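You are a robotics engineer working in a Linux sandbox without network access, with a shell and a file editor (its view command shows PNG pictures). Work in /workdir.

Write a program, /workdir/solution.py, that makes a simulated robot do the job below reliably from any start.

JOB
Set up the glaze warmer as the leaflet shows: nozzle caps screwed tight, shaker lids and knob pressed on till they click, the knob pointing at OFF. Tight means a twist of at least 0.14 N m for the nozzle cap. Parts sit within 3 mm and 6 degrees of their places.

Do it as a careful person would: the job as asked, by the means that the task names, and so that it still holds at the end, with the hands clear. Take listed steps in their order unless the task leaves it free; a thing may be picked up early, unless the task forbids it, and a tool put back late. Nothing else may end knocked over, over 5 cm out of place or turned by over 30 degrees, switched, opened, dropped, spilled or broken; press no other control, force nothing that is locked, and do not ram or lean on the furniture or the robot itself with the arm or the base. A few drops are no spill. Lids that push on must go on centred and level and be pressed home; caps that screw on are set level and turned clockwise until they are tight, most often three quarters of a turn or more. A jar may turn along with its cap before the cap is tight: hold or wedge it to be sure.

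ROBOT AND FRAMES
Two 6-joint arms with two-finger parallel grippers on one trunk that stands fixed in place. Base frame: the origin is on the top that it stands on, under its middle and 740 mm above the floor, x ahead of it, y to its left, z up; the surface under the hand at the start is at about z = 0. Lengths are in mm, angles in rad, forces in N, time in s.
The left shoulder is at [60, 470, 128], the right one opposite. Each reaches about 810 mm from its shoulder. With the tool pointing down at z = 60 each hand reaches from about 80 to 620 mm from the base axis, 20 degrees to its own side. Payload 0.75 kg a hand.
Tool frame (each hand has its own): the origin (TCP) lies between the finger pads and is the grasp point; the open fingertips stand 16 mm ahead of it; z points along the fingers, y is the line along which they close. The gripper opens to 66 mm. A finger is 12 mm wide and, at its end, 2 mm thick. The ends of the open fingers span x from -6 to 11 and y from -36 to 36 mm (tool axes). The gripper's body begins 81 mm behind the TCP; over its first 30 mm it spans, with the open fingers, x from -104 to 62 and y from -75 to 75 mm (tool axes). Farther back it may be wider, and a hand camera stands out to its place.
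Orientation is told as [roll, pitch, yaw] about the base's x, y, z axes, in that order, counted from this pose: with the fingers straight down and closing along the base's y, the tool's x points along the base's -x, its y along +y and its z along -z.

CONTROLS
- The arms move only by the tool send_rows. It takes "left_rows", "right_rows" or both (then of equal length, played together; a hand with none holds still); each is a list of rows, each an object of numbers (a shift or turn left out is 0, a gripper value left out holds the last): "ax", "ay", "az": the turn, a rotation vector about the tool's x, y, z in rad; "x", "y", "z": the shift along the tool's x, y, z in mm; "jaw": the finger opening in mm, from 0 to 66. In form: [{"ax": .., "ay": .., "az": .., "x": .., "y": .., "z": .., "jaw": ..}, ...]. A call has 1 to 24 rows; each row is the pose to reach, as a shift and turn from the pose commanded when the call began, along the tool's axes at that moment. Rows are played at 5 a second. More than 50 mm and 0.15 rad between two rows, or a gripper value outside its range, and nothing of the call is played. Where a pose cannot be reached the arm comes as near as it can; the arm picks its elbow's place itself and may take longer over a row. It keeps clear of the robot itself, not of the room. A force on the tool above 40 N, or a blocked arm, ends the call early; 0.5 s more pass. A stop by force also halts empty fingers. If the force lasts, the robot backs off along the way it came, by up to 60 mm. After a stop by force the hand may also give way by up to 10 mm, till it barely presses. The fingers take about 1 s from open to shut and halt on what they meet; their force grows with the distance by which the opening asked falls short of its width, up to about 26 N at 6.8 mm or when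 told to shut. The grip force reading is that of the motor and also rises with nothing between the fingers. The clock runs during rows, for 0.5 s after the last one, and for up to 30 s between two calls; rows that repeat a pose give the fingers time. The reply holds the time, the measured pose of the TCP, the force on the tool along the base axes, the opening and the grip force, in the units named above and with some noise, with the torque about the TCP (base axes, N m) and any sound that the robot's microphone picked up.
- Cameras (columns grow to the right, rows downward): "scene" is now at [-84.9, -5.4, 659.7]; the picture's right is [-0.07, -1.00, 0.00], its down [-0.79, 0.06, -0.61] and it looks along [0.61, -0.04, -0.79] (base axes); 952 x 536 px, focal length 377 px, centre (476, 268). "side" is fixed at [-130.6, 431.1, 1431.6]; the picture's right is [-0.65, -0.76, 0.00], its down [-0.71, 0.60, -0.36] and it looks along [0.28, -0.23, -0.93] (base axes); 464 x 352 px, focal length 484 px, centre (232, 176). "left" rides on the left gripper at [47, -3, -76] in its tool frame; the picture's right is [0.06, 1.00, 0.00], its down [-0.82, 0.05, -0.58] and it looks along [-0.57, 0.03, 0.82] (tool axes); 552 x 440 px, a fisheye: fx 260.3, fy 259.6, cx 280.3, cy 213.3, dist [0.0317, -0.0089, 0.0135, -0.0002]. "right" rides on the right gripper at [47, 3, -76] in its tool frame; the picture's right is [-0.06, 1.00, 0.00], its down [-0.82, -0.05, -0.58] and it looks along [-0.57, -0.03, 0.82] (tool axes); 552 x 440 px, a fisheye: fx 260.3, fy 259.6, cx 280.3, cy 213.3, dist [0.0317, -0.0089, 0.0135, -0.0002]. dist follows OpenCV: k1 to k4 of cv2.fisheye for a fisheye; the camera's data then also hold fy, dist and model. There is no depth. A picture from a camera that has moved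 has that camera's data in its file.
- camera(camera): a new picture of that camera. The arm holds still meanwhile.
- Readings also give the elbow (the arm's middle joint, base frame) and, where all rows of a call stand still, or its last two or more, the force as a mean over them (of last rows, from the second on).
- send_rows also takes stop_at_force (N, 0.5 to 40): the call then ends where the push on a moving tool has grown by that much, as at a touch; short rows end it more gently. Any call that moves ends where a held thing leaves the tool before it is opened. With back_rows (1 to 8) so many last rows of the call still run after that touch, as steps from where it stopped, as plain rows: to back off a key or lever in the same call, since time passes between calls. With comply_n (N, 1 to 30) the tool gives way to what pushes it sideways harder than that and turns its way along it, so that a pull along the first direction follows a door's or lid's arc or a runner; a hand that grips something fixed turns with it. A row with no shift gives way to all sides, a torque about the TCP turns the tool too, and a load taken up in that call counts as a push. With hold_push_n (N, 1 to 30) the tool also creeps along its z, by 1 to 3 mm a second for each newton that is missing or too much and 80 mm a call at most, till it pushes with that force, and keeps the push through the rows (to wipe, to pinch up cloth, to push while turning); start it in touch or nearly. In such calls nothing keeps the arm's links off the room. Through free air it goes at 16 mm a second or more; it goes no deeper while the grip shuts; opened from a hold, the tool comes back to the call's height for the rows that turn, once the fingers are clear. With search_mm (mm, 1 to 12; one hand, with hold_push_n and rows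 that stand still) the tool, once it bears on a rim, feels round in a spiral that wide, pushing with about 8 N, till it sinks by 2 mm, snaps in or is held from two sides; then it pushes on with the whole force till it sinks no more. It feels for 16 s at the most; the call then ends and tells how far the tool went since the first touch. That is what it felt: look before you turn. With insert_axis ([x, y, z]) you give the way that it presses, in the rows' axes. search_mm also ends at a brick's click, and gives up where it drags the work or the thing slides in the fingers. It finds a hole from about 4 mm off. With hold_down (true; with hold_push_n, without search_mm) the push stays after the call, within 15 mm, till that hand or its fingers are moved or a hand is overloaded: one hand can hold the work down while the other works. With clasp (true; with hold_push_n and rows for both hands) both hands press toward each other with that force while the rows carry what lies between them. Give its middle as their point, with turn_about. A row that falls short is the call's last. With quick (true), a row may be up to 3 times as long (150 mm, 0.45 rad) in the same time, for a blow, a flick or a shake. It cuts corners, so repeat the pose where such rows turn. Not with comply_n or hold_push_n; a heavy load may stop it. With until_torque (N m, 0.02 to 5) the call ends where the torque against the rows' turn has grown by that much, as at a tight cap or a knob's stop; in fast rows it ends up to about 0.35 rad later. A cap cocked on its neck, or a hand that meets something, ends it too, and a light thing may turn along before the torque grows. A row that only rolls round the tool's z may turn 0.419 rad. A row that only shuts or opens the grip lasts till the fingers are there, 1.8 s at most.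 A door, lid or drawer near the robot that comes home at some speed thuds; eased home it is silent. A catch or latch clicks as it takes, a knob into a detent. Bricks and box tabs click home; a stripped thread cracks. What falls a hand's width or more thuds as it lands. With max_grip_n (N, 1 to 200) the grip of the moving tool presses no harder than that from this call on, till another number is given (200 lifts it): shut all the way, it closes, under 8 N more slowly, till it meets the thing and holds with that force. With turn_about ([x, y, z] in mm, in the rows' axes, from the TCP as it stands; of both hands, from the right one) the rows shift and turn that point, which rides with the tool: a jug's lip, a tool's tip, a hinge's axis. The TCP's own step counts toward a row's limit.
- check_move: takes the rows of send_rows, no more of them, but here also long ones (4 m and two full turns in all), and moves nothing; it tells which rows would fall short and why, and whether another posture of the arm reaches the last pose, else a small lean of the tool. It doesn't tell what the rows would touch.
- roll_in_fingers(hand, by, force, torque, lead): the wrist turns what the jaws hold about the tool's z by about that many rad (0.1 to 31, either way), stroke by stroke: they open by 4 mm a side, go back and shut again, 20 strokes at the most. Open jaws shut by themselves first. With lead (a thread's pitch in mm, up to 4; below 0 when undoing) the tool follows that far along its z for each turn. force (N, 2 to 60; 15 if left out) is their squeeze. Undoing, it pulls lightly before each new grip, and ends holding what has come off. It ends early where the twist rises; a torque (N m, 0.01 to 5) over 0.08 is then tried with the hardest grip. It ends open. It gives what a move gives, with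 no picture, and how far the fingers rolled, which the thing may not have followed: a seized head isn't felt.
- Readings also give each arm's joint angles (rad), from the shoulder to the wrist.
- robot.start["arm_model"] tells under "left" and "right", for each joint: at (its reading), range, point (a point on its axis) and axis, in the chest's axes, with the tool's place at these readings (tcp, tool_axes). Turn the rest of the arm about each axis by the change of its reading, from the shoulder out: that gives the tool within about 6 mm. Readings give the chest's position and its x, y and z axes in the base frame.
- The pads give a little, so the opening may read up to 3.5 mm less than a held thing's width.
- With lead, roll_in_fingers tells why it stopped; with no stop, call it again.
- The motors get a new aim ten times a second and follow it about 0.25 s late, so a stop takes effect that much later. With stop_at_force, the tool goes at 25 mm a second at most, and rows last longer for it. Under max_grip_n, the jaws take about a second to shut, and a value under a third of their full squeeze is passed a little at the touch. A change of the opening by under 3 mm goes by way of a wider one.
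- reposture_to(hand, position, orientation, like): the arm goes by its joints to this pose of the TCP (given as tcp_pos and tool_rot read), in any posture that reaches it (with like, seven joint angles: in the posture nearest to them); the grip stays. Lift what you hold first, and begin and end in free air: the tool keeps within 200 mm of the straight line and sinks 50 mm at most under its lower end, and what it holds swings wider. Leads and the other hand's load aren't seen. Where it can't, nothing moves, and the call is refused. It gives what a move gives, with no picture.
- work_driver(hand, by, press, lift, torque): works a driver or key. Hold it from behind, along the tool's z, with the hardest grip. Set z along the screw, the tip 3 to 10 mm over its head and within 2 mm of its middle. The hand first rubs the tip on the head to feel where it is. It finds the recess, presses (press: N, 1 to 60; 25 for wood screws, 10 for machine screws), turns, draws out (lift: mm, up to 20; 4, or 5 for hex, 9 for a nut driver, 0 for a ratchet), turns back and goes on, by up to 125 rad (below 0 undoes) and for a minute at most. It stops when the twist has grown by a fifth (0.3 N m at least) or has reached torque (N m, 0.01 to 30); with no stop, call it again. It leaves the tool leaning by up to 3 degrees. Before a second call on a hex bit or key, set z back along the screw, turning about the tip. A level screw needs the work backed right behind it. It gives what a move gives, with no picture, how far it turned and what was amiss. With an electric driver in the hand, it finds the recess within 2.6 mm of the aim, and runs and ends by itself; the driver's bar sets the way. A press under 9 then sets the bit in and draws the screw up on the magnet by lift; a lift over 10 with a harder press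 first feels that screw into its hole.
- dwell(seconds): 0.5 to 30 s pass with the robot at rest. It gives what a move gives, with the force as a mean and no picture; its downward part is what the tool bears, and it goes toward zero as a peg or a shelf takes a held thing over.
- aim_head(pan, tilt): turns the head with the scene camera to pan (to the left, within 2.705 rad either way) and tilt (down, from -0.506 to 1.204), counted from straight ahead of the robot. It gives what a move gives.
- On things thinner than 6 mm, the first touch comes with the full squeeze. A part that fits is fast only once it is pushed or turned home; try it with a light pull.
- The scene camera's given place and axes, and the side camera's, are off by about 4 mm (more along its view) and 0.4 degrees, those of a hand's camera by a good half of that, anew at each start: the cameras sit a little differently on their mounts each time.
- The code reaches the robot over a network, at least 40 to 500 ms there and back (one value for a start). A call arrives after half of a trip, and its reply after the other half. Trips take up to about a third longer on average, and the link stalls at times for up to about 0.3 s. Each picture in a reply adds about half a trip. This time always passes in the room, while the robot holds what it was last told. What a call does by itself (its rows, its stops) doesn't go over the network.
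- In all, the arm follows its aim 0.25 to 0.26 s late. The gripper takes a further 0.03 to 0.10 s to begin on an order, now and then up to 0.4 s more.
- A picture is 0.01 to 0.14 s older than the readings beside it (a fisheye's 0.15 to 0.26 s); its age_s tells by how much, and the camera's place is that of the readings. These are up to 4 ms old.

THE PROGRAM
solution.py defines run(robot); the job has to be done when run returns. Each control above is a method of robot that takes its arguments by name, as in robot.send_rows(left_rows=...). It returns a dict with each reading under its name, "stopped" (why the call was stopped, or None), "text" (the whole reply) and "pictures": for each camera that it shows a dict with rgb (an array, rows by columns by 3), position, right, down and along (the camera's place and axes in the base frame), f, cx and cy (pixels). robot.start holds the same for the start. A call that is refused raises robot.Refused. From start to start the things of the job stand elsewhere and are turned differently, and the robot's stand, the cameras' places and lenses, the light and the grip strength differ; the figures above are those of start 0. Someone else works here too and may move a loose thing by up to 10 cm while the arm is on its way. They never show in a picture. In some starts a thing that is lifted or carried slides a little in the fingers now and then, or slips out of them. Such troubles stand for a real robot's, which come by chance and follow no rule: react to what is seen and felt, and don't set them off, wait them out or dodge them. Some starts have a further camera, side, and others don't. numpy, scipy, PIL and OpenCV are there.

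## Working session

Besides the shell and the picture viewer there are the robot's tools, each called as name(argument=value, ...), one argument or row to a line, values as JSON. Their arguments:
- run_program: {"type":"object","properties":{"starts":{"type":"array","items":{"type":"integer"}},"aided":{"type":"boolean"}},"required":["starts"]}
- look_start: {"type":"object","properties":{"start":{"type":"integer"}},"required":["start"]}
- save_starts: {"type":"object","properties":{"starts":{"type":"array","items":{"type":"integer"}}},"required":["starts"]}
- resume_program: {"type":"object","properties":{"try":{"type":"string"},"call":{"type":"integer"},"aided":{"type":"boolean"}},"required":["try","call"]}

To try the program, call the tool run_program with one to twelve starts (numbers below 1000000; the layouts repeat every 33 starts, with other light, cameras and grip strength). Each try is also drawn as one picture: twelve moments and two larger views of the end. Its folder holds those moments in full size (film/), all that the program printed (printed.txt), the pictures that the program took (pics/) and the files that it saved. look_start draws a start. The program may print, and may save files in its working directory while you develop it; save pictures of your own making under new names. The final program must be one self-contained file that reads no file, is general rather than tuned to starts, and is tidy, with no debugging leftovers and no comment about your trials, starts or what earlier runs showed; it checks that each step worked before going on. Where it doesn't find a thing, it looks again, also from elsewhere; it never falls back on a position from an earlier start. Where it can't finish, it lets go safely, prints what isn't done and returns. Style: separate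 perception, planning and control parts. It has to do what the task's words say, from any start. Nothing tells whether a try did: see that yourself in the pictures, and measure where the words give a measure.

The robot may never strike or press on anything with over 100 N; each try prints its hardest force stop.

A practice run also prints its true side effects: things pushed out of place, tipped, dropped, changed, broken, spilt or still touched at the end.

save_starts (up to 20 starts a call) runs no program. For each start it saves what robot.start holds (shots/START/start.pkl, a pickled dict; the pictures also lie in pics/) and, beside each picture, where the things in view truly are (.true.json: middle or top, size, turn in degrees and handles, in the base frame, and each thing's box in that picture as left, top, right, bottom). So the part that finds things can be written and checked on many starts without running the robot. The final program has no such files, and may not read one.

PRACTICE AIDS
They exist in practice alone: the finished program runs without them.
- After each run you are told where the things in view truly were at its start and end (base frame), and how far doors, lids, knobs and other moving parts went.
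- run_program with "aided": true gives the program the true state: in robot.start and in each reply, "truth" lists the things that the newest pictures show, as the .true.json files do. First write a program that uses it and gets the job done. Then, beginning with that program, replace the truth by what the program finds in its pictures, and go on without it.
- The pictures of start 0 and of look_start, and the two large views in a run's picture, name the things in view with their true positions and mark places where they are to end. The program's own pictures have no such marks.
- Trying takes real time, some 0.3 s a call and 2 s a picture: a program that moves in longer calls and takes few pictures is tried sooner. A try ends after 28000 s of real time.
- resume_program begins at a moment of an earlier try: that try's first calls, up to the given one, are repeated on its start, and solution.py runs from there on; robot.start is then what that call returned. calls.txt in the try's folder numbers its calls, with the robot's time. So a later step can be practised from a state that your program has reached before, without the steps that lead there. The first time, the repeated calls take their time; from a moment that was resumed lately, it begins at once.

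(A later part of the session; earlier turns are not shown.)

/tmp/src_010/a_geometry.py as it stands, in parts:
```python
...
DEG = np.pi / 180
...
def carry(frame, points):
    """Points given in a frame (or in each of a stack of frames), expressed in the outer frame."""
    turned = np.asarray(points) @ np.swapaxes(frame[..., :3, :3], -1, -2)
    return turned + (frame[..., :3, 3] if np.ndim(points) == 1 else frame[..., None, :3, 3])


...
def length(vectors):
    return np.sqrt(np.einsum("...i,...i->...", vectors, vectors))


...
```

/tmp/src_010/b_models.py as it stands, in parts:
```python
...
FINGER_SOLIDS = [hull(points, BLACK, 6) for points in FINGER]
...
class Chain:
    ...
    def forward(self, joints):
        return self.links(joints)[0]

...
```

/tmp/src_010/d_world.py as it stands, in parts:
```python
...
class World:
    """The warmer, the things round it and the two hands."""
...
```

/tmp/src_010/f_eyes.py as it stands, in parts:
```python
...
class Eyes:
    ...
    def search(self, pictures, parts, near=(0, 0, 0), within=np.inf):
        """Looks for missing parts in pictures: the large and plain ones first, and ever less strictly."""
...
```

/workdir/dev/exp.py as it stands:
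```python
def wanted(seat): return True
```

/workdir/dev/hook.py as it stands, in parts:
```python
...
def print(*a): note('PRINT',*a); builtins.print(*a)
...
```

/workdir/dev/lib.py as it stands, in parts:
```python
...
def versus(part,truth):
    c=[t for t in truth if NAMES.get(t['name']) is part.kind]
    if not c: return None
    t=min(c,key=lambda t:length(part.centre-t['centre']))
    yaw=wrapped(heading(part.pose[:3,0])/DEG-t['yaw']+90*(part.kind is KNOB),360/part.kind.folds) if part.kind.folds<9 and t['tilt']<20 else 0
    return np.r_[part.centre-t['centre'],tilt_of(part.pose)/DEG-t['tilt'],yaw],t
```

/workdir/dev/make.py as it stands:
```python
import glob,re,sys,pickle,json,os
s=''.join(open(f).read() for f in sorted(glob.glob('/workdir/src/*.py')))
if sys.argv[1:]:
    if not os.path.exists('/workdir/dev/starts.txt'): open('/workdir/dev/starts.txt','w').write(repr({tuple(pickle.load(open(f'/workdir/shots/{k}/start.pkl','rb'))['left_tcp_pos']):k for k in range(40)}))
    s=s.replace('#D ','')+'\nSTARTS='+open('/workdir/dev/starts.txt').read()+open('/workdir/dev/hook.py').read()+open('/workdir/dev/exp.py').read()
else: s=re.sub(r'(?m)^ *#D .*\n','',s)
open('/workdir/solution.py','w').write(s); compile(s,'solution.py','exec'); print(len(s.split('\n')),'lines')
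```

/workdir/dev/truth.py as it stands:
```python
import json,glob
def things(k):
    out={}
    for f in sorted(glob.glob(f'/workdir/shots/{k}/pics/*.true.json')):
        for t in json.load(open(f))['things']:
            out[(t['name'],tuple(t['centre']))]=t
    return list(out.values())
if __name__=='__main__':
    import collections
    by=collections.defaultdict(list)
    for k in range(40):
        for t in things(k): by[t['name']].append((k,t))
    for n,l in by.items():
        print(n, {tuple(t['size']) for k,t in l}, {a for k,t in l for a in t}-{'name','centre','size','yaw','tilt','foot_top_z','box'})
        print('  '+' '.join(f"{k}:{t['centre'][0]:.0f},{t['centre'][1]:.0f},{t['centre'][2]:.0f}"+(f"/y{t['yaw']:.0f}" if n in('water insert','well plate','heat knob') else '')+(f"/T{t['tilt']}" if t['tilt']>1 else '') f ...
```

run_program(
  starts=[10,11,14,17,18,25,26,29],
  aided=true,
)

```text
start 10: the program ran to its end; ended at 120 s after 366 calls; force stops 0; side effects: none; picture: runs/012_start10/film.png
truly, at the start (base frame, mm): water insert middle [457.0, 287.0, 53.0], turned 166.0 degrees; well plate middle [270.0, 265.0, 31.0], turned -90.0 degrees; chocolate glaze bottle middle [183.0, 274.0, 71.0], turned 166.0 degrees; strawberry glaze bottle middle [93.0, -29.0, 59.0], turned -13.0 degrees; pandan glaze bottle middle [93.0, 175.0, 59.0], turned -43.0 degrees; red sugar shaker middle [152.0, -227.0, 42.0], turned -99.0 degrees; yellow sugar shaker middle [68.0, -333.0, 30.0], turned -24.0 degrees; blue sugar shaker middle [141.0, -356.0, 42.0], turned -138.0 degrees; dial thermometer middle [385.0, -88.0, 22.0], turned -71.0 degrees; nozzle cap middle [304.0, -203.0, 33.0], turned -123.0 degrees; nozzle cap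 middle [316.0, -334.0, 33.0], turned 179.0 degrees; nozzle cap middle [265.0, -392.0, 33.0], turned -107.0 degrees; shaker lid middle [247.0, -225.0, 20.0], turned -90.0 degrees; shaker lid middle [247.0, -303.0, 20.0], turned -90.0 degrees; shaker lid middle [225.0, -472.0, 8.0], turned -157.0 degrees; heat knob middle [369.0, -228.0, 23.0], turned 149.0 degrees
truly, at the end (base frame, mm): water insert middle [457.0, 287.0, 53.0], turned 166.0 degrees; well plate middle [270.0, 265.0, 31.0], turned -90.0 degrees; chocolate glaze bottle middle [183.0, 274.0, 71.0], turned 166.0 degrees; strawberry glaze bottle middle [93.0, -29.0, 59.0], turned -13.0 degrees; pandan glaze bottle middle [93.0, 175.0, 59.0], turned -43.0 degrees; red sugar shaker middle [152.0, -227.0, 42.0], turned -99.0 degrees; yellow sugar shaker middle [68.0, -333.0, 30.0], turned -24.0 degrees; blue sugar shaker middle [141.0, -356.0, 42.0], turned -138.0 degrees; dial thermometer middle [385.0, -88.0, 22.0], turned -71.0 degrees; nozzle cap middle [304.0, -203.0, 33.0], turned -123.0 degrees; nozzle cap middle [316.0, -334.0, 33.0], turned 179.0 degrees; nozzle cap middle [265.0, -392.0, 33.0], turned -107.0 degrees; shaker lid middle [247.0, -225.0, 20.0], turned -90.0 degrees; shaker lid middle [247.0, -303.0, 20.0], turned -90.0 degrees; shaker lid middle [225.0, -472.0, 8.0], turned -157.0 degrees; heat knob middle [369.0, -228.0, 23.0], turned 149.0 degrees
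real 307 waiting 64 calls 26 pics 9 clock 94.0

start 11: the program ran to its end; ended at 155 s after 366 calls; force stops 0; side effects: none; picture: runs/012_start11/film.png
truly, at the start (base frame, mm): water insert middle [499.0, 308.0, 53.0], turned 156.0 degrees; well plate middle [320.0, 265.0, 31.0], turned -90.0 degrees; chocolate glaze bottle middle [196.0, 369.0, 71.0], turned -67.0 degrees; strawberry glaze bottle middle [117.0, 229.0, 59.0], turned -79.0 degrees; pandan glaze bottle middle [137.0, 58.0, 59.0], turned -79.0 degrees; red sugar shaker middle [119.0, -196.0, 20.0], turned 90.0 degrees; yellow sugar shaker middle [116.0, -349.0, 20.0], turned 95.0 degrees; blue sugar shaker middle [217.0, -381.0, 42.0], turned -90.0 degrees; dial thermometer middle [209.0, -480.0, 10.0], turned 82.0 degrees; nozzle cap middle [425.0, -147.0, 33.0], turned -19.0 degrees; nozzle cap middle [375.0, -280.0, 33.0], turned 117.0 degrees; nozzle cap middle [373.0, -355.0, 33.0], turned 3.0 degrees; shaker lid middle [290.0, -203.0, 20.0], turned -2.0 degrees; shaker lid middle [297.0, -303.0, 20.0], turned -90.0 degrees; shaker lid middle [281.0, -381.0, 20.0], turned -148.0 degrees; heat knob middle [443.0, -250.0, 23.0], turned -90.0 degrees
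truly, at the end (base frame, mm): water insert middle [499.0, 308.0, 53.0], turned 156.0 degrees; well plate middle [320.0, 265.0, 31.0], turned -90.0 degrees; chocolate glaze bottle middle [196.0, 369.0, 71.0], turned -67.0 degrees; strawberry glaze bottle middle [117.0, 229.0, 59.0], turned -79.0 degrees; pandan glaze bottle middle [137.0, 58.0, 59.0], turned -79.0 degrees; red sugar shaker middle [119.0, -196.0, 20.0], turned 90.0 degrees; yellow sugar shaker middle [116.0, -349.0, 20.0], turned 95.0 degrees; blue sugar shaker middle [217.0, -381.0, 42.0], turned -90.0 degrees; dial thermometer middle [209.0, -480.0, 10.0], turned 82.0 degrees; nozzle cap middle [425.0, -147.0, 33.0], turned -19.0 degrees; nozzle cap middle [375.0, -280.0, 33.0], turned 117.0 degrees; nozzle cap middle [373.0, -355.0, 33.0], turned 3.0 degrees; shaker lid middle [290.0, -203.0, 20.0], turned -2.0 degrees; shaker lid middle [297.0, -303.0, 20.0], turned -90.0 degrees; shaker lid middle [281.0, -381.0, 20.0], turned -148.0 degrees; heat knob middle [443.0, -250.0, 23.0], turned -90.0 degrees
real 349 waiting 68 calls 26 pics 9 clock 114.6

start 14: the program ran to its end; ended at 90 s after 366 calls; force stops 0; side effects: none; picture: runs/012_start14/film.png
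truly, at the start (base frame, mm): water insert middle [465.0, 346.0, 55.0], turned 68.0 degrees; well plate middle [320.0, 265.0, 31.0], turned -90.0 degrees; chocolate glaze bottle middle [234.0, 370.0, 71.0], turned -173.0 degrees; strawberry glaze bottle middle [431.0, 40.0, 71.0], turned 178.0 degrees; pandan glaze bottle middle [222.0, 287.0, 71.0], turned 125.0 degrees; red sugar shaker middle [205.0, -235.0, 42.0], turned 84.0 degrees; yellow sugar shaker middle [129.0, -335.0, 30.0], turned -165.0 degrees; blue sugar shaker middle [217.0, -381.0, 42.0], turned -90.0 degrees; dial thermometer middle [185.0, -486.0, 10.0], turned 24.0 degrees; nozzle cap middle [375.0, -225.0, 33.0], turned -90.0 degrees; nozzle cap middle [381.0, -289.0, 33.0], turned 67.0 degrees; nozzle cap middle [378.0, -427.0, 33.0], turned 24.0 degrees; shaker lid middle [306.0, -213.0, 20.0], turned 110.0 degrees; shaker lid middle [281.0, -346.0, 20.0], turned -131.0 degrees; shaker lid middle [261.0, -463.0, 8.0], turned -109.0 degrees; heat knob middle [449.0, -225.0, 23.0], turned 82.0 degrees
truly, at the end (base frame, mm): water insert middle [465.0, 346.0, 55.0], turned 68.0 degrees; well plate middle [320.0, 265.0, 31.0], turned -90.0 degrees; chocolate glaze bottle middle [234.0, 370.0, 71.0], turned -173.0 degrees; strawberry glaze bottle middle [431.0, 40.0, 71.0], turned 178.0 degrees; pandan glaze bottle middle [222.0, 287.0, 71.0], turned 125.0 degrees; red sugar shaker middle [205.0, -235.0, 42.0], turned 84.0 degrees; yellow sugar shaker middle [129.0, -335.0, 30.0], turned -165.0 degrees; blue sugar shaker middle [217.0, -381.0, 42.0], turned -90.0 degrees; dial thermometer middle [185.0, -486.0, 10.0], turned 24.0 degrees; nozzle cap middle [375.0, -225.0, 33.0], turned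 -90.0 degrees; nozzle cap middle [381.0, -289.0, 33.0], turned 67.0 degrees; nozzle cap middle [378.0, -427.0, 33.0], turned 24.0 degrees; shaker lid middle [306.0, -213.0, 20.0], turned 110.0 degrees; shaker lid middle [281.0, -346.0, 20.0], turned -131.0 degrees; shaker lid middle [261.0, -463.0, 8.0], turned -109.0 degrees; heat knob middle [449.0, -225.0, 23.0], turned 82.0 degrees
real 298 waiting 65 calls 26 pics 9 clock 80.4

start 17: the program ran to its end; ended at 104 s after 366 calls; force stops 0; side effects: none; picture: runs/012_start17/film.png
truly, at the start (base frame, mm): water insert middle [470.0, 389.0, 55.0], turned -104.0 degrees; well plate middle [320.0, 315.0, 31.0], turned -90.0 degrees; chocolate glaze bottle middle [127.0, 353.0, 59.0], turned 114.0 degrees; strawberry glaze bottle middle [430.0, 159.0, 71.0], turned 93.0 degrees; pandan glaze bottle middle [82.0, 197.0, 21.0], turned 94.0 degrees; red sugar shaker middle [131.0, -170.0, 30.0], turned -161.0 degrees; yellow sugar shaker middle [227.0, -227.0, 42.0], turned -157.0 degrees; blue sugar shaker middle [198.0, -373.0, 42.0], turned -122.0 degrees; dial thermometer middle [479.0, -342.0, 17.0], turned -128.0 degrees; nozzle cap middle [375.0, -201.0, 33.0], turned -90.0 degrees; nozzle cap middle [369.0, -292.0, 33.0], turned -106.0 degrees; nozzle cap middle [326.0, -407.0, 21.0], turned 72.0 degrees; shaker lid middle [300.0, -161.0, 20.0], turned -178.0 degrees; shaker lid middle [297.0, -253.0, 20.0], turned -90.0 degrees; shaker lid middle [283.0, -332.0, 20.0], turned 43.0 degrees; heat knob middle [444.0, -200.0, 23.0], turned -90.0 degrees
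truly, at the end (base frame, mm): water insert middle [470.0, 389.0, 55.0], turned -104.0 degrees; well plate middle [320.0, 315.0, 31.0], turned -90.0 degrees; chocolate glaze bottle middle [127.0, 353.0, 59.0], turned 114.0 degrees; strawberry glaze bottle middle [430.0, 159.0, 71.0], turned 93.0 degrees; pandan glaze bottle middle [82.0, 197.0, 21.0], turned 94.0 degrees; red sugar shaker middle [131.0, -170.0, 30.0], turned -161.0 degrees; yellow sugar shaker middle [227.0, -227.0, 42.0], turned -157.0 degrees; blue sugar shaker middle [198.0, -373.0, 42.0], turned -122.0 degrees; dial thermometer middle [479.0, -342.0, 17.0], turned -128.0 degrees; nozzle cap middle [375.0, -201.0, 33.0], turned -90.0 degrees; nozzle cap middle [369.0, -292.0, 33.0], turned -106.0 degrees; nozzle cap middle [326.0, -407.0, 21.0], turned 72.0 degrees; shaker lid middle [300.0, -161.0, 20.0], turned -178.0 degrees; shaker lid middle [297.0, -253.0, 20.0], turned -90.0 degrees; shaker lid middle [283.0, -332.0, 20.0], turned 43.0 degrees; heat knob middle [444.0, -200.0, 23.0], turned -90.0 degrees
real 302 waiting 62 calls 26 pics 9 clock 85.4

start 18: the program ran to its end; ended at 89 s after 366 calls; force stops 0; side effects: none; picture: runs/012_start18/film.png
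truly, at the start (base frame, mm): water insert middle [505.0, 332.0, 55.0], turned -85.0 degrees; well plate middle [370.0, 265.0, 31.0], turned -90.0 degrees; chocolate glaze bottle middle [124.0, 315.0, 21.0], turned -12.0 degrees; strawberry glaze bottle middle [221.0, 508.0, 21.0], turned 4.0 degrees; pandan glaze bottle middle [283.0, 208.0, 71.0], turned 172.0 degrees; red sugar shaker middle [166.0, -234.0, 20.0], turned 89.0 degrees; yellow sugar shaker middle [227.0, -303.0, 42.0], turned 4.0 degrees; blue sugar shaker middle [227.0, -410.0, 42.0], turned 82.0 degrees; dial thermometer middle [580.0, -336.0, 10.0], turned -25.0 degrees; nozzle cap middle [451.0, -233.0, 33.0], turned -30.0 degrees; nozzle cap middle [414.0, -313.0, 33.0], turned -51.0 degrees; nozzle cap middle [425.0, -381.0, 33.0], turned -90.0 degrees; shaker lid middle [313.0, -221.0, 20.0], turned -115.0 degrees; shaker lid middle [347.0, -303.0, 20.0], turned -90.0 degrees; shaker lid middle [347.0, -381.0, 20.0], turned -90.0 degrees; heat knob middle [470.0, -138.0, 23.0], turned -37.0 degrees
truly, at the end (base frame, mm): water insert middle [505.0, 332.0, 55.0], turned -85.0 degrees; well plate middle [370.0, 265.0, 31.0], turned -90.0 degrees; chocolate glaze bottle middle [124.0, 315.0, 21.0], turned -12.0 degrees; strawberry glaze bottle middle [221.0, 508.0, 21.0], turned 4.0 degrees; pandan glaze bottle middle [283.0, 208.0, 71.0], turned 172.0 degrees; red sugar shaker middle [166.0, -234.0, 20.0], turned 89.0 degrees; yellow sugar shaker middle [227.0, -303.0, 42.0], turned 4.0 degrees; blue sugar shaker middle [227.0, -410.0, 42.0], turned 82.0 degrees; dial thermometer middle [580.0, -336.0, 10.0], turned -25.0 degrees; nozzle cap middle [451.0, -233.0, 33.0], turned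 -30.0 degrees; nozzle cap middle [414.0, -313.0, 33.0], turned -51.0 degrees; nozzle cap middle [425.0, -381.0, 33.0], turned -90.0 degrees; shaker lid middle [313.0, -221.0, 20.0], turned -115.0 degrees; shaker lid middle [347.0, -303.0, 20.0], turned -90.0 degrees; shaker lid middle [347.0, -381.0, 20.0], turned -90.0 degrees; heat knob middle [470.0, -138.0, 23.0], turned -37.0 degrees
real 254 waiting 57 calls 26 pics 9 clock 76.6

start 25: the program ran to its end; ended at 85 s after 366 calls; force stops 0; side effects: none; picture: runs/012_start25/film.png
truly, at the start (base frame, mm): water insert middle [475.0, 265.0, 55.0], turned -90.0 degrees; well plate middle [370.0, 265.0, 31.0], turned -90.0 degrees; chocolate glaze bottle middle [121.0, 267.0, 26.0], turned 91.0 degrees; strawberry glaze bottle middle [281.0, 154.0, 71.0], turned -96.0 degrees; pandan glaze bottle middle [461.0, 44.0, 71.0], turned -127.0 degrees; red sugar shaker middle [192.0, -227.0, 30.0], turned -105.0 degrees; yellow sugar shaker middle [168.0, -325.0, 20.0], turned 93.0 degrees; blue sugar shaker middle [257.0, -488.0, 20.0], turned 1.0 degrees; dial thermometer middle [351.0, -223.0, 22.0], turned -66.0 degrees; nozzle cap middle [427.0, -213.0, 33.0], turned -136.0 degrees; nozzle cap middle [407.0, -283.0, 33.0], turned -57.0 degrees; nozzle cap middle [425.0, -381.0, 33.0], turned -90.0 degrees; shaker lid middle [282.0, -239.0, 20.0], turned 99.0 degrees; shaker lid middle [347.0, -303.0, 20.0], turned -90.0 degrees; shaker lid middle [288.0, -370.0, 20.0], turned 114.0 degrees; heat knob middle [464.0, -142.0, 23.0], turned -46.0 degrees
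truly, at the end (base frame, mm): water insert middle [475.0, 265.0, 55.0], turned -90.0 degrees; well plate middle [370.0, 265.0, 31.0], turned -90.0 degrees; chocolate glaze bottle middle [121.0, 267.0, 26.0], turned 91.0 degrees; strawberry glaze bottle middle [281.0, 154.0, 71.0], turned -96.0 degrees; pandan glaze bottle middle [461.0, 44.0, 71.0], turned -127.0 degrees; red sugar shaker middle [192.0, -227.0, 30.0], turned -105.0 degrees; yellow sugar shaker middle [168.0, -325.0, 20.0], turned 93.0 degrees; blue sugar shaker middle [257.0, -488.0, 20.0], turned 1.0 degrees; dial thermometer middle [351.0, -223.0, 22.0], turned -66.0 degrees; nozzle cap middle [427.0, -213.0, 33.0], turned -136.0 degrees; nozzle cap middle [407.0, -283.0, 33.0], turned -57.0 degrees; nozzle cap middle [425.0, -381.0, 33.0], turned -90.0 degrees; shaker lid middle [282.0, -239.0, 20.0], turned 99.0 degrees; shaker lid middle [347.0, -303.0, 20.0], turned -90.0 degrees; shaker lid middle [288.0, -370.0, 20.0], turned 114.0 degrees; heat knob middle [464.0, -142.0, 23.0], turned -46.0 degrees
real 293 waiting 63 calls 26 pics 9 clock 75.7

start 26: the program ran to its end; ended at 191 s after 366 calls; force stops 0; side effects: none; picture: runs/012_start26/film.png
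truly, at the start (base frame, mm): water insert middle [519.0, 306.0, 52.0], turned -4.0 degrees; well plate middle [320.0, 315.0, 31.0], turned -90.0 degrees; chocolate glaze bottle middle [129.0, 194.0, 59.0], turned 135.0 degrees; strawberry glaze bottle middle [202.0, 476.0, 59.0], turned -65.0 degrees; pandan glaze bottle middle [195.0, 347.0, 71.0], turned 174.0 degrees; red sugar shaker middle [139.0, -178.0, 30.0], turned 131.0 degrees; yellow sugar shaker middle [231.0, -228.0, 42.0], turned -7.0 degrees; blue sugar shaker middle [114.0, -317.0, 20.0], turned -93.0 degrees; dial thermometer middle [212.0, -396.0, 15.0], turned -69.0 degrees; nozzle cap middle [412.0, -152.0, 33.0], turned -95.0 degrees; nozzle cap middle [386.0, -304.0, 33.0], turned -19.0 degrees; nozzle cap middle [324.0, -411.0, 21.0], turned 142.0 degrees; shaker lid middle [297.0, -175.0, 20.0], turned -90.0 degrees; shaker lid middle [297.0, -253.0, 20.0], turned -90.0 degrees; shaker lid middle [287.0, -338.0, 20.0], turned -141.0 degrees; heat knob middle [443.0, -200.0, 23.0], turned -90.0 degrees
truly, at the end (base frame, mm): water insert middle [519.0, 306.0, 52.0], turned -4.0 degrees; well plate middle [320.0, 315.0, 31.0], turned -90.0 degrees; chocolate glaze bottle middle [129.0, 194.0, 59.0], turned 135.0 degrees; strawberry glaze bottle middle [202.0, 476.0, 59.0], turned -65.0 degrees; pandan glaze bottle middle [195.0, 347.0, 71.0], turned 174.0 degrees; red sugar shaker middle [139.0, -178.0, 30.0], turned 131.0 degrees; yellow sugar shaker middle [231.0, -228.0, 42.0], turned -7.0 degrees; blue sugar shaker middle [114.0, -317.0, 20.0], turned -93.0 degrees; dial thermometer middle [212.0, -396.0, 15.0], turned -69.0 degrees; nozzle cap middle [412.0, -152.0, 33.0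], turned -95.0 degrees; nozzle cap middle [386.0, -304.0, 33.0], turned -19.0 degrees; nozzle cap middle [324.0, -411.0, 21.0], turned 142.0 degrees; shaker lid middle [297.0, -175.0, 20.0], turned -90.0 degrees; shaker lid middle [297.0, -253.0, 20.0], turned -90.0 degrees; shaker lid middle [287.0, -338.0, 20.0], turned -141.0 degrees; heat knob middle [443.0, -200.0, 23.0], turned -90.0 degrees
real 374 waiting 70 calls 26 pics 9 clock 133.9

start 29: the program ran to its end; ended at 136 s after 366 calls; force stops 0; side effects: none; picture: runs/012_start29/film.png
truly, at the start (base frame, mm): water insert middle [511.0, 407.0, 55.0], turned 65.0 degrees; well plate middle [370.0, 315.0, 31.0], turned -90.0 degrees; chocolate glaze bottle middle [280.0, 488.0, 59.0], turned -68.0 degrees; strawberry glaze bottle middle [149.0, 343.0, 21.0], turned 46.0 degrees; pandan glaze bottle middle [188.0, 66.0, 59.0], turned 131.0 degrees; red sugar shaker middle [267.0, -175.0, 42.0], turned -90.0 degrees; yellow sugar shaker middle [247.0, -243.0, 42.0], turned -50.0 degrees; blue sugar shaker middle [280.0, -341.0, 42.0], turned 19.0 degrees; dial thermometer middle [217.0, -410.0, 10.0], turned 72.0 degrees; nozzle cap middle [457.0, -122.0, 33.0], turned -69.0 degrees; nozzle cap middle [440.0, -283.0, 33.0], turned 93.0 degrees; nozzle cap middle [480.0, -377.0, 33.0], turned -33.0 degrees; shaker lid middle [417.0, -221.0, 20.0], turned 95.0 degrees; shaker lid middle [347.0, -253.0, 20.0], turned -90.0 degrees; shaker lid middle [364.0, -387.0, 20.0], turned 144.0 degrees; heat knob middle [575.0, -225.0, 11.0], turned -91.0 degrees
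truly, at the end (base frame, mm): water insert middle [511.0, 407.0, 55.0], turned 65.0 degrees; well plate middle [370.0, 315.0, 31.0], turned -90.0 degrees; chocolate glaze bottle middle [280.0, 488.0, 59.0], turned -68.0 degrees; strawberry glaze bottle middle [149.0, 343.0, 21.0], turned 46.0 degrees; pandan glaze bottle middle [188.0, 66.0, 59.0], turned 131.0 degrees; red sugar shaker middle [267.0, -175.0, 42.0], turned -90.0 degrees; yellow sugar shaker middle [247.0, -243.0, 42.0], turned -50.0 degrees; blue sugar shaker middle [280.0, -341.0, 42.0], turned 19.0 degrees; dial thermometer middle [217.0, -410.0, 10.0], turned 72.0 degrees; nozzle cap middle [457.0, -122.0, 33.0], turned -69.0 degrees; nozzle cap middle [440.0, -283.0, 33.0], turned 93.0 degrees; nozzle cap middle [480.0, -377.0, 33.0], turned -33.0 degrees; shaker lid middle [417.0, -221.0, 20.0], turned 95.0 degrees; shaker lid middle [347.0, -253.0, 20.0], turned -90.0 degrees; shaker lid middle [364.0, -387.0, 20.0], turned 144.0 degrees; heat knob middle [575.0, -225.0, 11.0], turned -91.0 degrees
real 320 waiting 63 calls 26 pics 9 clock 101.8
```

```bash
cd /workdir && python3 dev/make.py dev && cat > /tmp/w.py <<'EOF'
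import sys; sys.path.insert(0,'dev')
from lib import *
from truth import things
import shutil
for d in glob.glob('runs/012_*'): shutil.copy(d+'/world.pkl','dev/worlds/%s.pkl'%d.split('start')[1])
for d in glob.glob('runs/010_*'):
    log,sn=pickle.load(open(d+'/log.pkl','rb')); s=next(x for x in sn if x['focus'])
    pickle.dump((s['warmer'],s['leaflet'],[p[0] for p in s['parts']]),open('dev/worlds/%s.pkl'%d.split('start')[1],'wb'))
for f in sorted(glob.glob('dev/worlds/*.pkl')):
    k=int(f.split('/')[-1][:-4]); W=World(pickle.load(open(f'shots/{k}/start.pkl','rb'))); c=pickle.load(open(f,'rb')); T=things(k)
    for p,q in zip(W.parts,c[2]):
        p.pose=q; v=versus(p,T)
        if v and (length(v[0][:3])>12 or abs(v[0][3])>8 or abs(v[0][4])>10): print(k,p.kind.name,v[0],v[1]['centre'])
EOF
python3 /tmp/w.py; cat > exp/foot5.py <<'EOF'
import sys; sys.path.insert(0,'/workdir/dev')
from lib import *
import re
W=World(pickle.load(open('shots/0/start.pkl','rb'))); H={h.name:h for h in W.hands}
D=sum((pickle.load(open(f,'rb')) for f in glob.glob('runs/012*/body.pkl')),[])
T=[];J=[];S_=[]
for h,Q,jaw,t in D:
    m=re.search(r'short: row (\d+)',t); k=int(m.group(1))-1 if m else 0
    if k>=9 and 'body' in t:
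        a=H[h].chain.forward((Q[k]+Q[k-1])/2); a[:2,3]-=H[h].chain.shoulder[:2]; T.append(a); J.append(jaw); S_.append(h=='left')
T=np.array(T); J=np.array(J); S_=np.array(S_)
def dist(p,T,nb):
    C=p[:4*nb].reshape(-1,4); S=p[4*nb:].reshape(-1,4); S=np.r_[S,S*[1,-1,1,1]]
    return (length(carry(T,S[:,:3])[:,:,None]-C[:,:3])-S[:,3,None]-C[:,3]).min((1,2))
if __name__=='__main__':
    p=np.array([[-17.0,-33,42,83],[49,-29,55,61],[-15,36,54,76],[53,30,54,59],[-7,11,15,84],[2,34,-5,13.],[0,36,-66,36],[-2,44,-100,34]]).ravel()
    d=dist(p,T,5); print(len(D),len(T))
    for j in (10,40,54,66): s=abs(J-j)<3; print(j,s.sum(),np.percentile(d[s],[5,25,50,75,95]) if s.any() else '')
    az=np.arctan2(T[:,1,3],T[:,0,3])/DEG; r=length(T[:,:2,3]); z=T[:,2,3]
    for lo in range(-105,105,10):
        print(lo,*[ '%5.0f'%np.median(d[s]) if (s:=(az>lo)&(az<=lo+10)&(z>a)&(z<=b)&(S_==L)).sum()>1 else '    .' for L in (True,False) for a,b in ((0,27),(27,50),(50,75),(75,105),(105,130))])
EOF
python3 exp/foot5.py
```

```text
2752 lines
14 thermometer [-185.   486.    28.5  -77.     0. ] [185.0, -486.0, 10.0]
17 thermometer [-479.   342.    21.5  -69.     0. ] [479.0, -342.0, 17.0]
17 nozzle cap [ 88.63 -46.82  -9.49 116.99   0.  ] [369.0, -292.0, 33.0]
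2 thermometer [-186.   354.    28.5  -77.     0. ] [186.0, -354.0, 10.0]
3 water insert [ 76.39 -16.07  -7.34  -3.66   1.92] [537.0, 434.0, 54.0]
2720 2195
10 229 [-18.9  -10.36  -2.86   2.59   8.95]
40 134 [-13.34  -6.14  -1.77   2.47   8.81]
54 699 [-7.95 -3.72  0.14  3.5   9.43]
66 1133 [-6.39 -1.43  2.27  5.01 10.26]
-105    -2    -2    -2     1     .     .     .     .     .     .
-95    -0    -3    -3     4     2     .     .     .     .     .
-85     0    -3     5     1     0     .     .     .     .     .
-75    -2     1     4     4    -6     .     .     .     .     .
-65    -3     1    -0     5     0     .     .     .     .     .
-55     3     4     2     1     2     .     .     .     .     .
-45    -0     2     2     3    -7     .     .     .     .     .
-35    -2     2     3     4     4     2     3     6     6     .
-25     1    -1     0     3     1    -0     1     3     5     5
-15     1     1     3     1     5     1     1     4     3    -2
-5     3     0     2     5    -0     3     0     1     2    -0
5    -0    -1     0     3     1     0    -3     1     3    -4
15    -2    -0     3     4     0    -2    -2    -2     3     2
25     2    -2    -2     2     .    -1    -2    -0     1     0
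35     .     .     .     .     .    -1    -2     2     2    -5
45     .     .     .     .     .     0     3     3     3     4
55     .     .     .     .     .     1     1     2     3    -4
65     .     .     .     .     .     1     0     5     1    -3
75     .     .     .     .     .     1     1     5     4     0
85     .     .     .     .     .     1    -0    -0     3    -4
95     .     .     .     .     .    -2    -2    -2     4    -4
```

```bash
cd /workdir && cat > exp/foot6.py <<'EOF'
import sys; sys.path.insert(0,'/workdir/exp')
from foot5 import *
rng=np.random.default_rng(0)
def sd(p,lo,hi): d=np.maximum(lo-p,p-hi); return length(np.maximum(d,0))+np.minimum(d.max(-1),0)
def pts(F,G):
    P=F[None,:,:3]+Y*J[:,None,None]/2; P=np.concatenate([P,np.broadcast_to(G[:,:3],(len(J),len(G),3))],1); P=np.concatenate([P,P*[1,-1,1]],1)
    return np.einsum('nij,nkj->nki',T[:,:3,:3],P)+T[:,None,:3,3],np.tile(np.r_[F[:,3],G[:,3]],2)
def model(p,mode,nf,ng):
    X_,R=pts(p[:4*nf].reshape(-1,4),p[4*nf:4*(nf+ng)].reshape(-1,4)); b=p[4*(nf+ng):]
    if mode=='box': return (sd(X_,np.array([-200,-b[1],-100]),b[:3])-R).min(1)
    C=b.reshape(-1,4); X_[...,1]=abs(X_[...,1])
    return (length(X_[:,:,None]-C[:,:3])-R[:,None]-C[:,3]).min((1,2))
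for mode,F,G,b in (('box',[[3,0,10,20],[-10,15,-50,30],[15,15,-50,30]],[[0,50,-100,40]],[90,80,80]),
   ('box',[[3,0,10,20],[-10,15,-50,30],[15,15,-50,30],[0,15,-25,25]],[[0,50,-100,40],[50,0,-80,30],[-80,0,-110,30]],[60,60,60]),
   ('s',[[3,0,10,10],[-10,15,-50,20],[15,15,-50,20],[0,15,-25,15]],[[0,50,-100,30],[50,0,-80,20],[-80,0,-110,20]],[-16,35,48,80,51,30,55,60,20,20,15,80,-50,30,40,70])):
    p0=np.r_[np.ravel(F),np.ravel(G),b].astype(float)
    r=least_squares(lambda p: np.r_[model(p,mode,len(F),len(G)),(p-p0)*.02],p0,loss='soft_l1',max_nfev=60); d=model(r.x,mode,len(F),len(G)); n=4*(len(F)+len(G))
    print(mode,r.x[:n].round().reshape(-1,4).tolist(),r.x[n:].round(),np.percentile(d,[1,5,25,50,75,95,99]))
EOF
OMP_NUM_THREADS=1 python3 exp/foot6.py
```

```text
box [[2.0, 2.0, -2.0, 90.0], [-18.0, 20.0, -38.0, 85.0], [21.0, 22.0, -40.0, 83.0], [-3.0, 34.0, -95.0, 124.0]] [32. 24. 51.] [-17.35 -10.79  -3.64   0.01   3.34   9.64  14.67]
box [[3.0, 2.0, 0.0, 85.0], [-21.0, 24.0, -41.0, 79.0], [18.0, 20.0, -42.0, 84.0], [-11.0, 12.0, -9.0, 78.0], [-1.0, 54.0, -90.0, 103.0], [94.0, 25.0, -75.0, 41.0], [-47.0, 4.0, -118.0, 111.0]] [34. 26. 53.] [-17.57 -10.41  -3.1   -0.03   3.07   9.62  14.14]
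s [[3.0, 1.0, 1.0, 9.0], [-21.0, 20.0, -36.0, 3.0], [19.0, 19.0, -43.0, 6.0], [1.0, 2.0, -31.0, 17.0], [-2.0, 51.0, -88.0, 27.0], [76.0, 18.0, -79.0, -18.0], [-49.0, -14.0, -101.0, 20.0]] [-12.  60.  64.  54.  63.  29.  61.  51.  48.  46.  59.  53. -33.  46.  56.  64.] [-9.92 -5.24 -1.98 -0.03  2.    5.21  8.31]
```

```bash
cd /workdir && cat > exp/foot7.py <<'EOF'
import sys; sys.path.insert(0,'/workdir/exp')
from foot5 import *
# carve: no finger point of an allowed pose lies inside the keep-out shape
FP=np.r_[FINGER_SOLIDS[0].corners,FINGER_SOLIDS[0].points,FINGER_SOLIDS[1].points]
P=FP[None]+Y*J[:,None,None]/2; P=np.concatenate([P,P*[1,-1,1]],1); Xs=(np.einsum('nij,nkj->nki',T[:,:3,:3],P)+T[:,None,:3,3]).reshape(-1,3)
ims=[]
for z in (10,25,40,55,70,85,100,115):
    im=np.full((480,360,3),255,np.uint8)
    for r in (50,100,150): cv2.circle(im,(75,240),int(r*1.5),(200,200,255),1)
    for x,y,_ in Xs[abs(Xs[:,2]-z)<5]:
        u,v=int(75+1.5*x),int(240-1.5*y)
        if 0<=u<360 and 0<=v<480: im[v,u]=0
    cv2.putText(im,str(z),(60,245),0,.6,(0,0,255),2); ims.append(im)
cv2.imwrite('v/a.png',np.vstack([np.hstack(ims[:4]),np.hstack(ims[4:])]))
EOF
OMP_NUM_THREADS=1 python3 exp/foot7.py
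```

```text
(no output)
```

View /workdir/v/a.png

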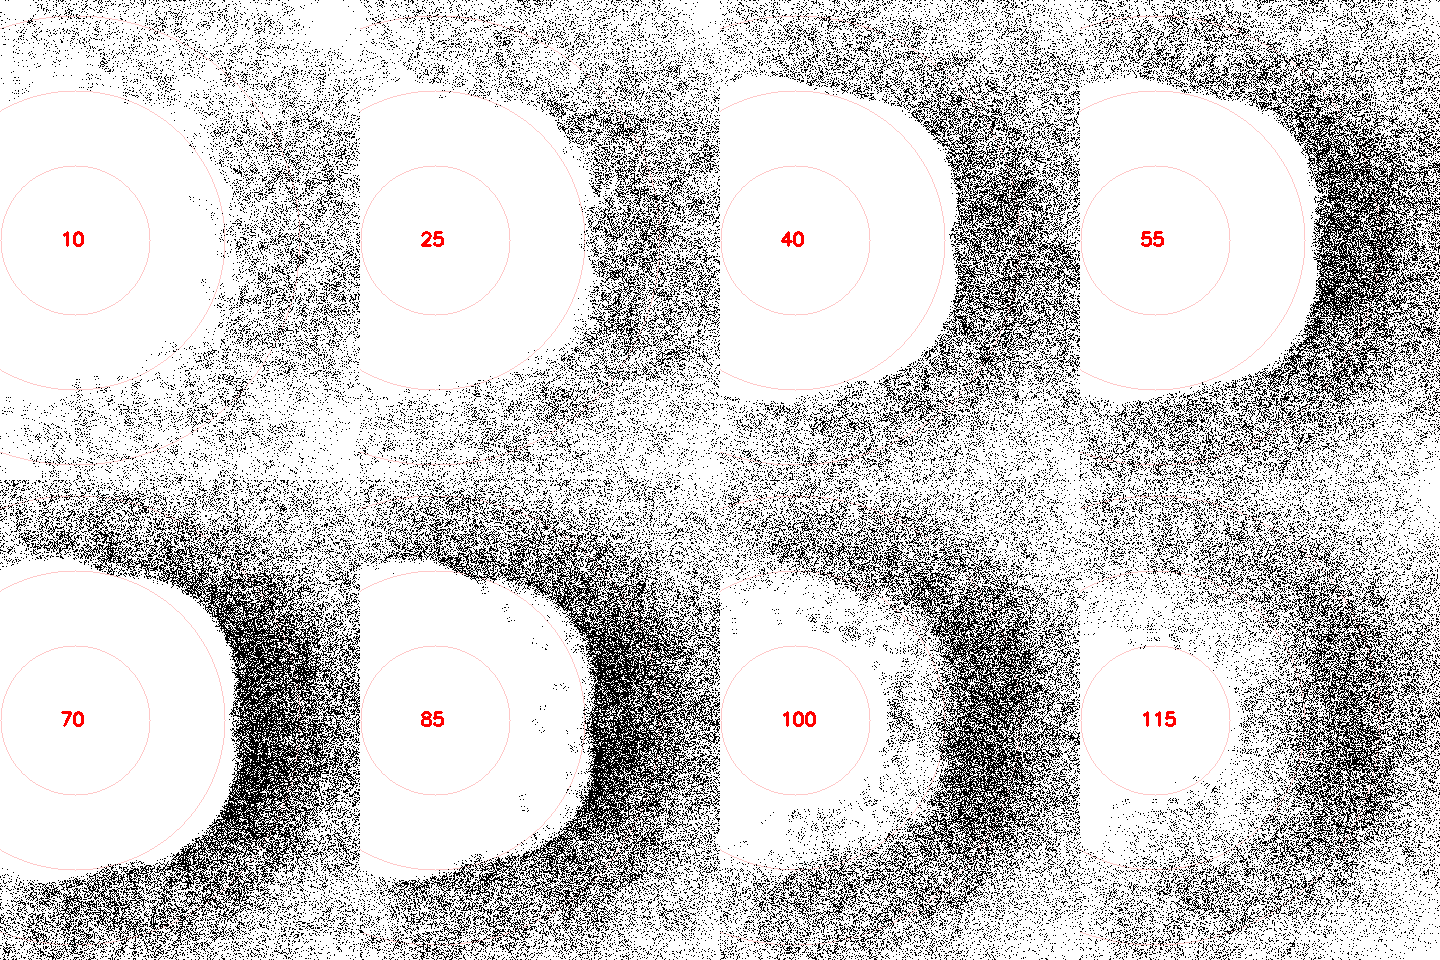

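```bash
cd /workdir && cat > exp/foot8.py <<'EOF'
import sys; sys.path.insert(0,'/workdir/exp')
from foot5 import *
rng=np.random.default_rng(int(sys.argv[1]))
def model(p,nf,ng):
    F,G,C=np.split(p.reshape(-1,4),[nf,nf+ng])
    P=F[None,:,:3]+Y*J[:,None,None]/2; P=np.concatenate([P,np.broadcast_to(G[:,:3],(len(J),len(G),3))],1); P=np.concatenate([P,P*[1,-1,1]],1)
    X_=np.einsum('nij,nkj->nki',T[:,:3,:3],P)+T[:,None,:3,3]; R=np.tile(np.r_[F[:,3],G[:,3]],2); X_[...,1]=abs(X_[...,1])
    return (cdist(X_.reshape(-1,3),C[:,:3]).reshape(len(T),-1,len(C))-R[:,None]-C[:,3]).min((1,2))
F=[[3,1,1,9],[-21,20,-36,5],[19,19,-43,6],[1,2,-31,17]]; G=[[-2,51,-88,27],[-49,14,-101,20],[50,0,-80,12]]; C=[[-12,60,64,54],[63,29,61,51],[48,46,59,53],[-33,46,56,64],[40,30,25,55],[-10,45,25,55]]
best=None; t=time.time()
while time.time()-t<70:
    p0=np.ravel(F+G+C).astype(float) if best is None else best.x+rng.normal(size=len(best.x))*5
    r=least_squares(lambda p: np.r_[model(p,4,3),(p-np.ravel(F+G+C))*.05],p0,loss='soft_l1',max_nfev=25)
    if best is None or r.cost<best.cost: best=r
print(best.cost,best.x.round().astype(int).reshape(-1,4).tolist(),np.percentile(model(best.x.round(),4,3),[1,5,25,50,75,95,99]))
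EOF
export OMP_NUM_THREADS=1; python3 exp/foot8.py 1 & python3 exp/foot8.py 2; wait; cat dev/why.py
```

```text
3602.8324748318755 [[3, 0, 3, 7], [-18, 17, -35, 3], [22, 21, -48, 2], [12, 13, -30, 5], [-2, 50, -88, 25], [-52, 9, -100, 17], [68, 12, -82, -11], [1, 78, 78, 32], [66, 28, 62, 50], [56, 46, 60, 50], [-18, 43, 51, 71], [44, 60, 66, 41], [-23, 82, 73, 34]] [-8.89 -4.91 -1.76  0.06  1.79  4.75  8.38]
3626.782794361866 [[3, 0, 3, 6], [-25, 24, -44, -3], [17, 17, -44, 6], [-12, 13, -24, 2], [-1, 51, -88, 24], [-50, -8, -103, 20], [75, 16, -76, -20], [-4, 74, 73, 39], [60, 34, 58, 55], [65, 60, 71, 32], [-21, 53, 59, 63], [80, 22, 71, 36], [43, 54, 60, 50]] [-8.98 -4.8  -2.1  -0.19  1.75  4.86  7.79]
"""python3 dev/why.py layout seat-index: why a part can't be taken"""
import sys; k,idx=map(int,sys.argv[1:3]); sys.argv=sys.argv[:1]
exec(open('/workdir/dev/mock.py').read())
cache=pickle.load(open(f'/workdir/dev/worlds/{k}.pkl','rb')); R=Mock(pickle.load(open(f'/workdir/shots/{k}/start.pkl','rb'))); J=Job(R)
for w in J.workers.values(): w.unfold()
J.survey()
W=J.world; print(W.warmer.pose[:3,3],W.leaflet.pose[:3,3])
for s in J.seats[:idx]:
    p=J.find(s.kind); p.pose=s.pose; p.seated=True
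p=J.find(J.seats[idx].kind); print(p.pose[:3,2]*10,p.centre); P=Planner(W,p)
for room in P.rooms:
    tools=(squared(p)@P.grips).reshape(-1,4,4); ok=(tools[:,2,2]<-.45)&(abs(tools[:,2,1])<.55)&(room.hand.chain.slack(room.hand.joints_for(tools))>-.3); tools=tools[ok]
    if not ok.any(): continue
    q=room.hand.joints_for(tools); w=np.tile(P.widths,len(P.grips))[ok]; g=P.grips.reshape(-1,4,4)[ok]
    fg=np.array([room.gaps(finger_cloud(round(w+9)),t[None])[0] for w,t in zip(w,tools)])
    print(np.c_[q*10,room.body_gap(tools,q),room.gaps(GRIPPER_CLOUD,tools).argmin(1),fg.min(1),fg.argmin(1),np.arccos(-tools[:,2,2])/DEG,tools[:,2,1]*10,g[:,2,3],np.arccos(-g[:,2,2])/DEG].round().astype(int))
```

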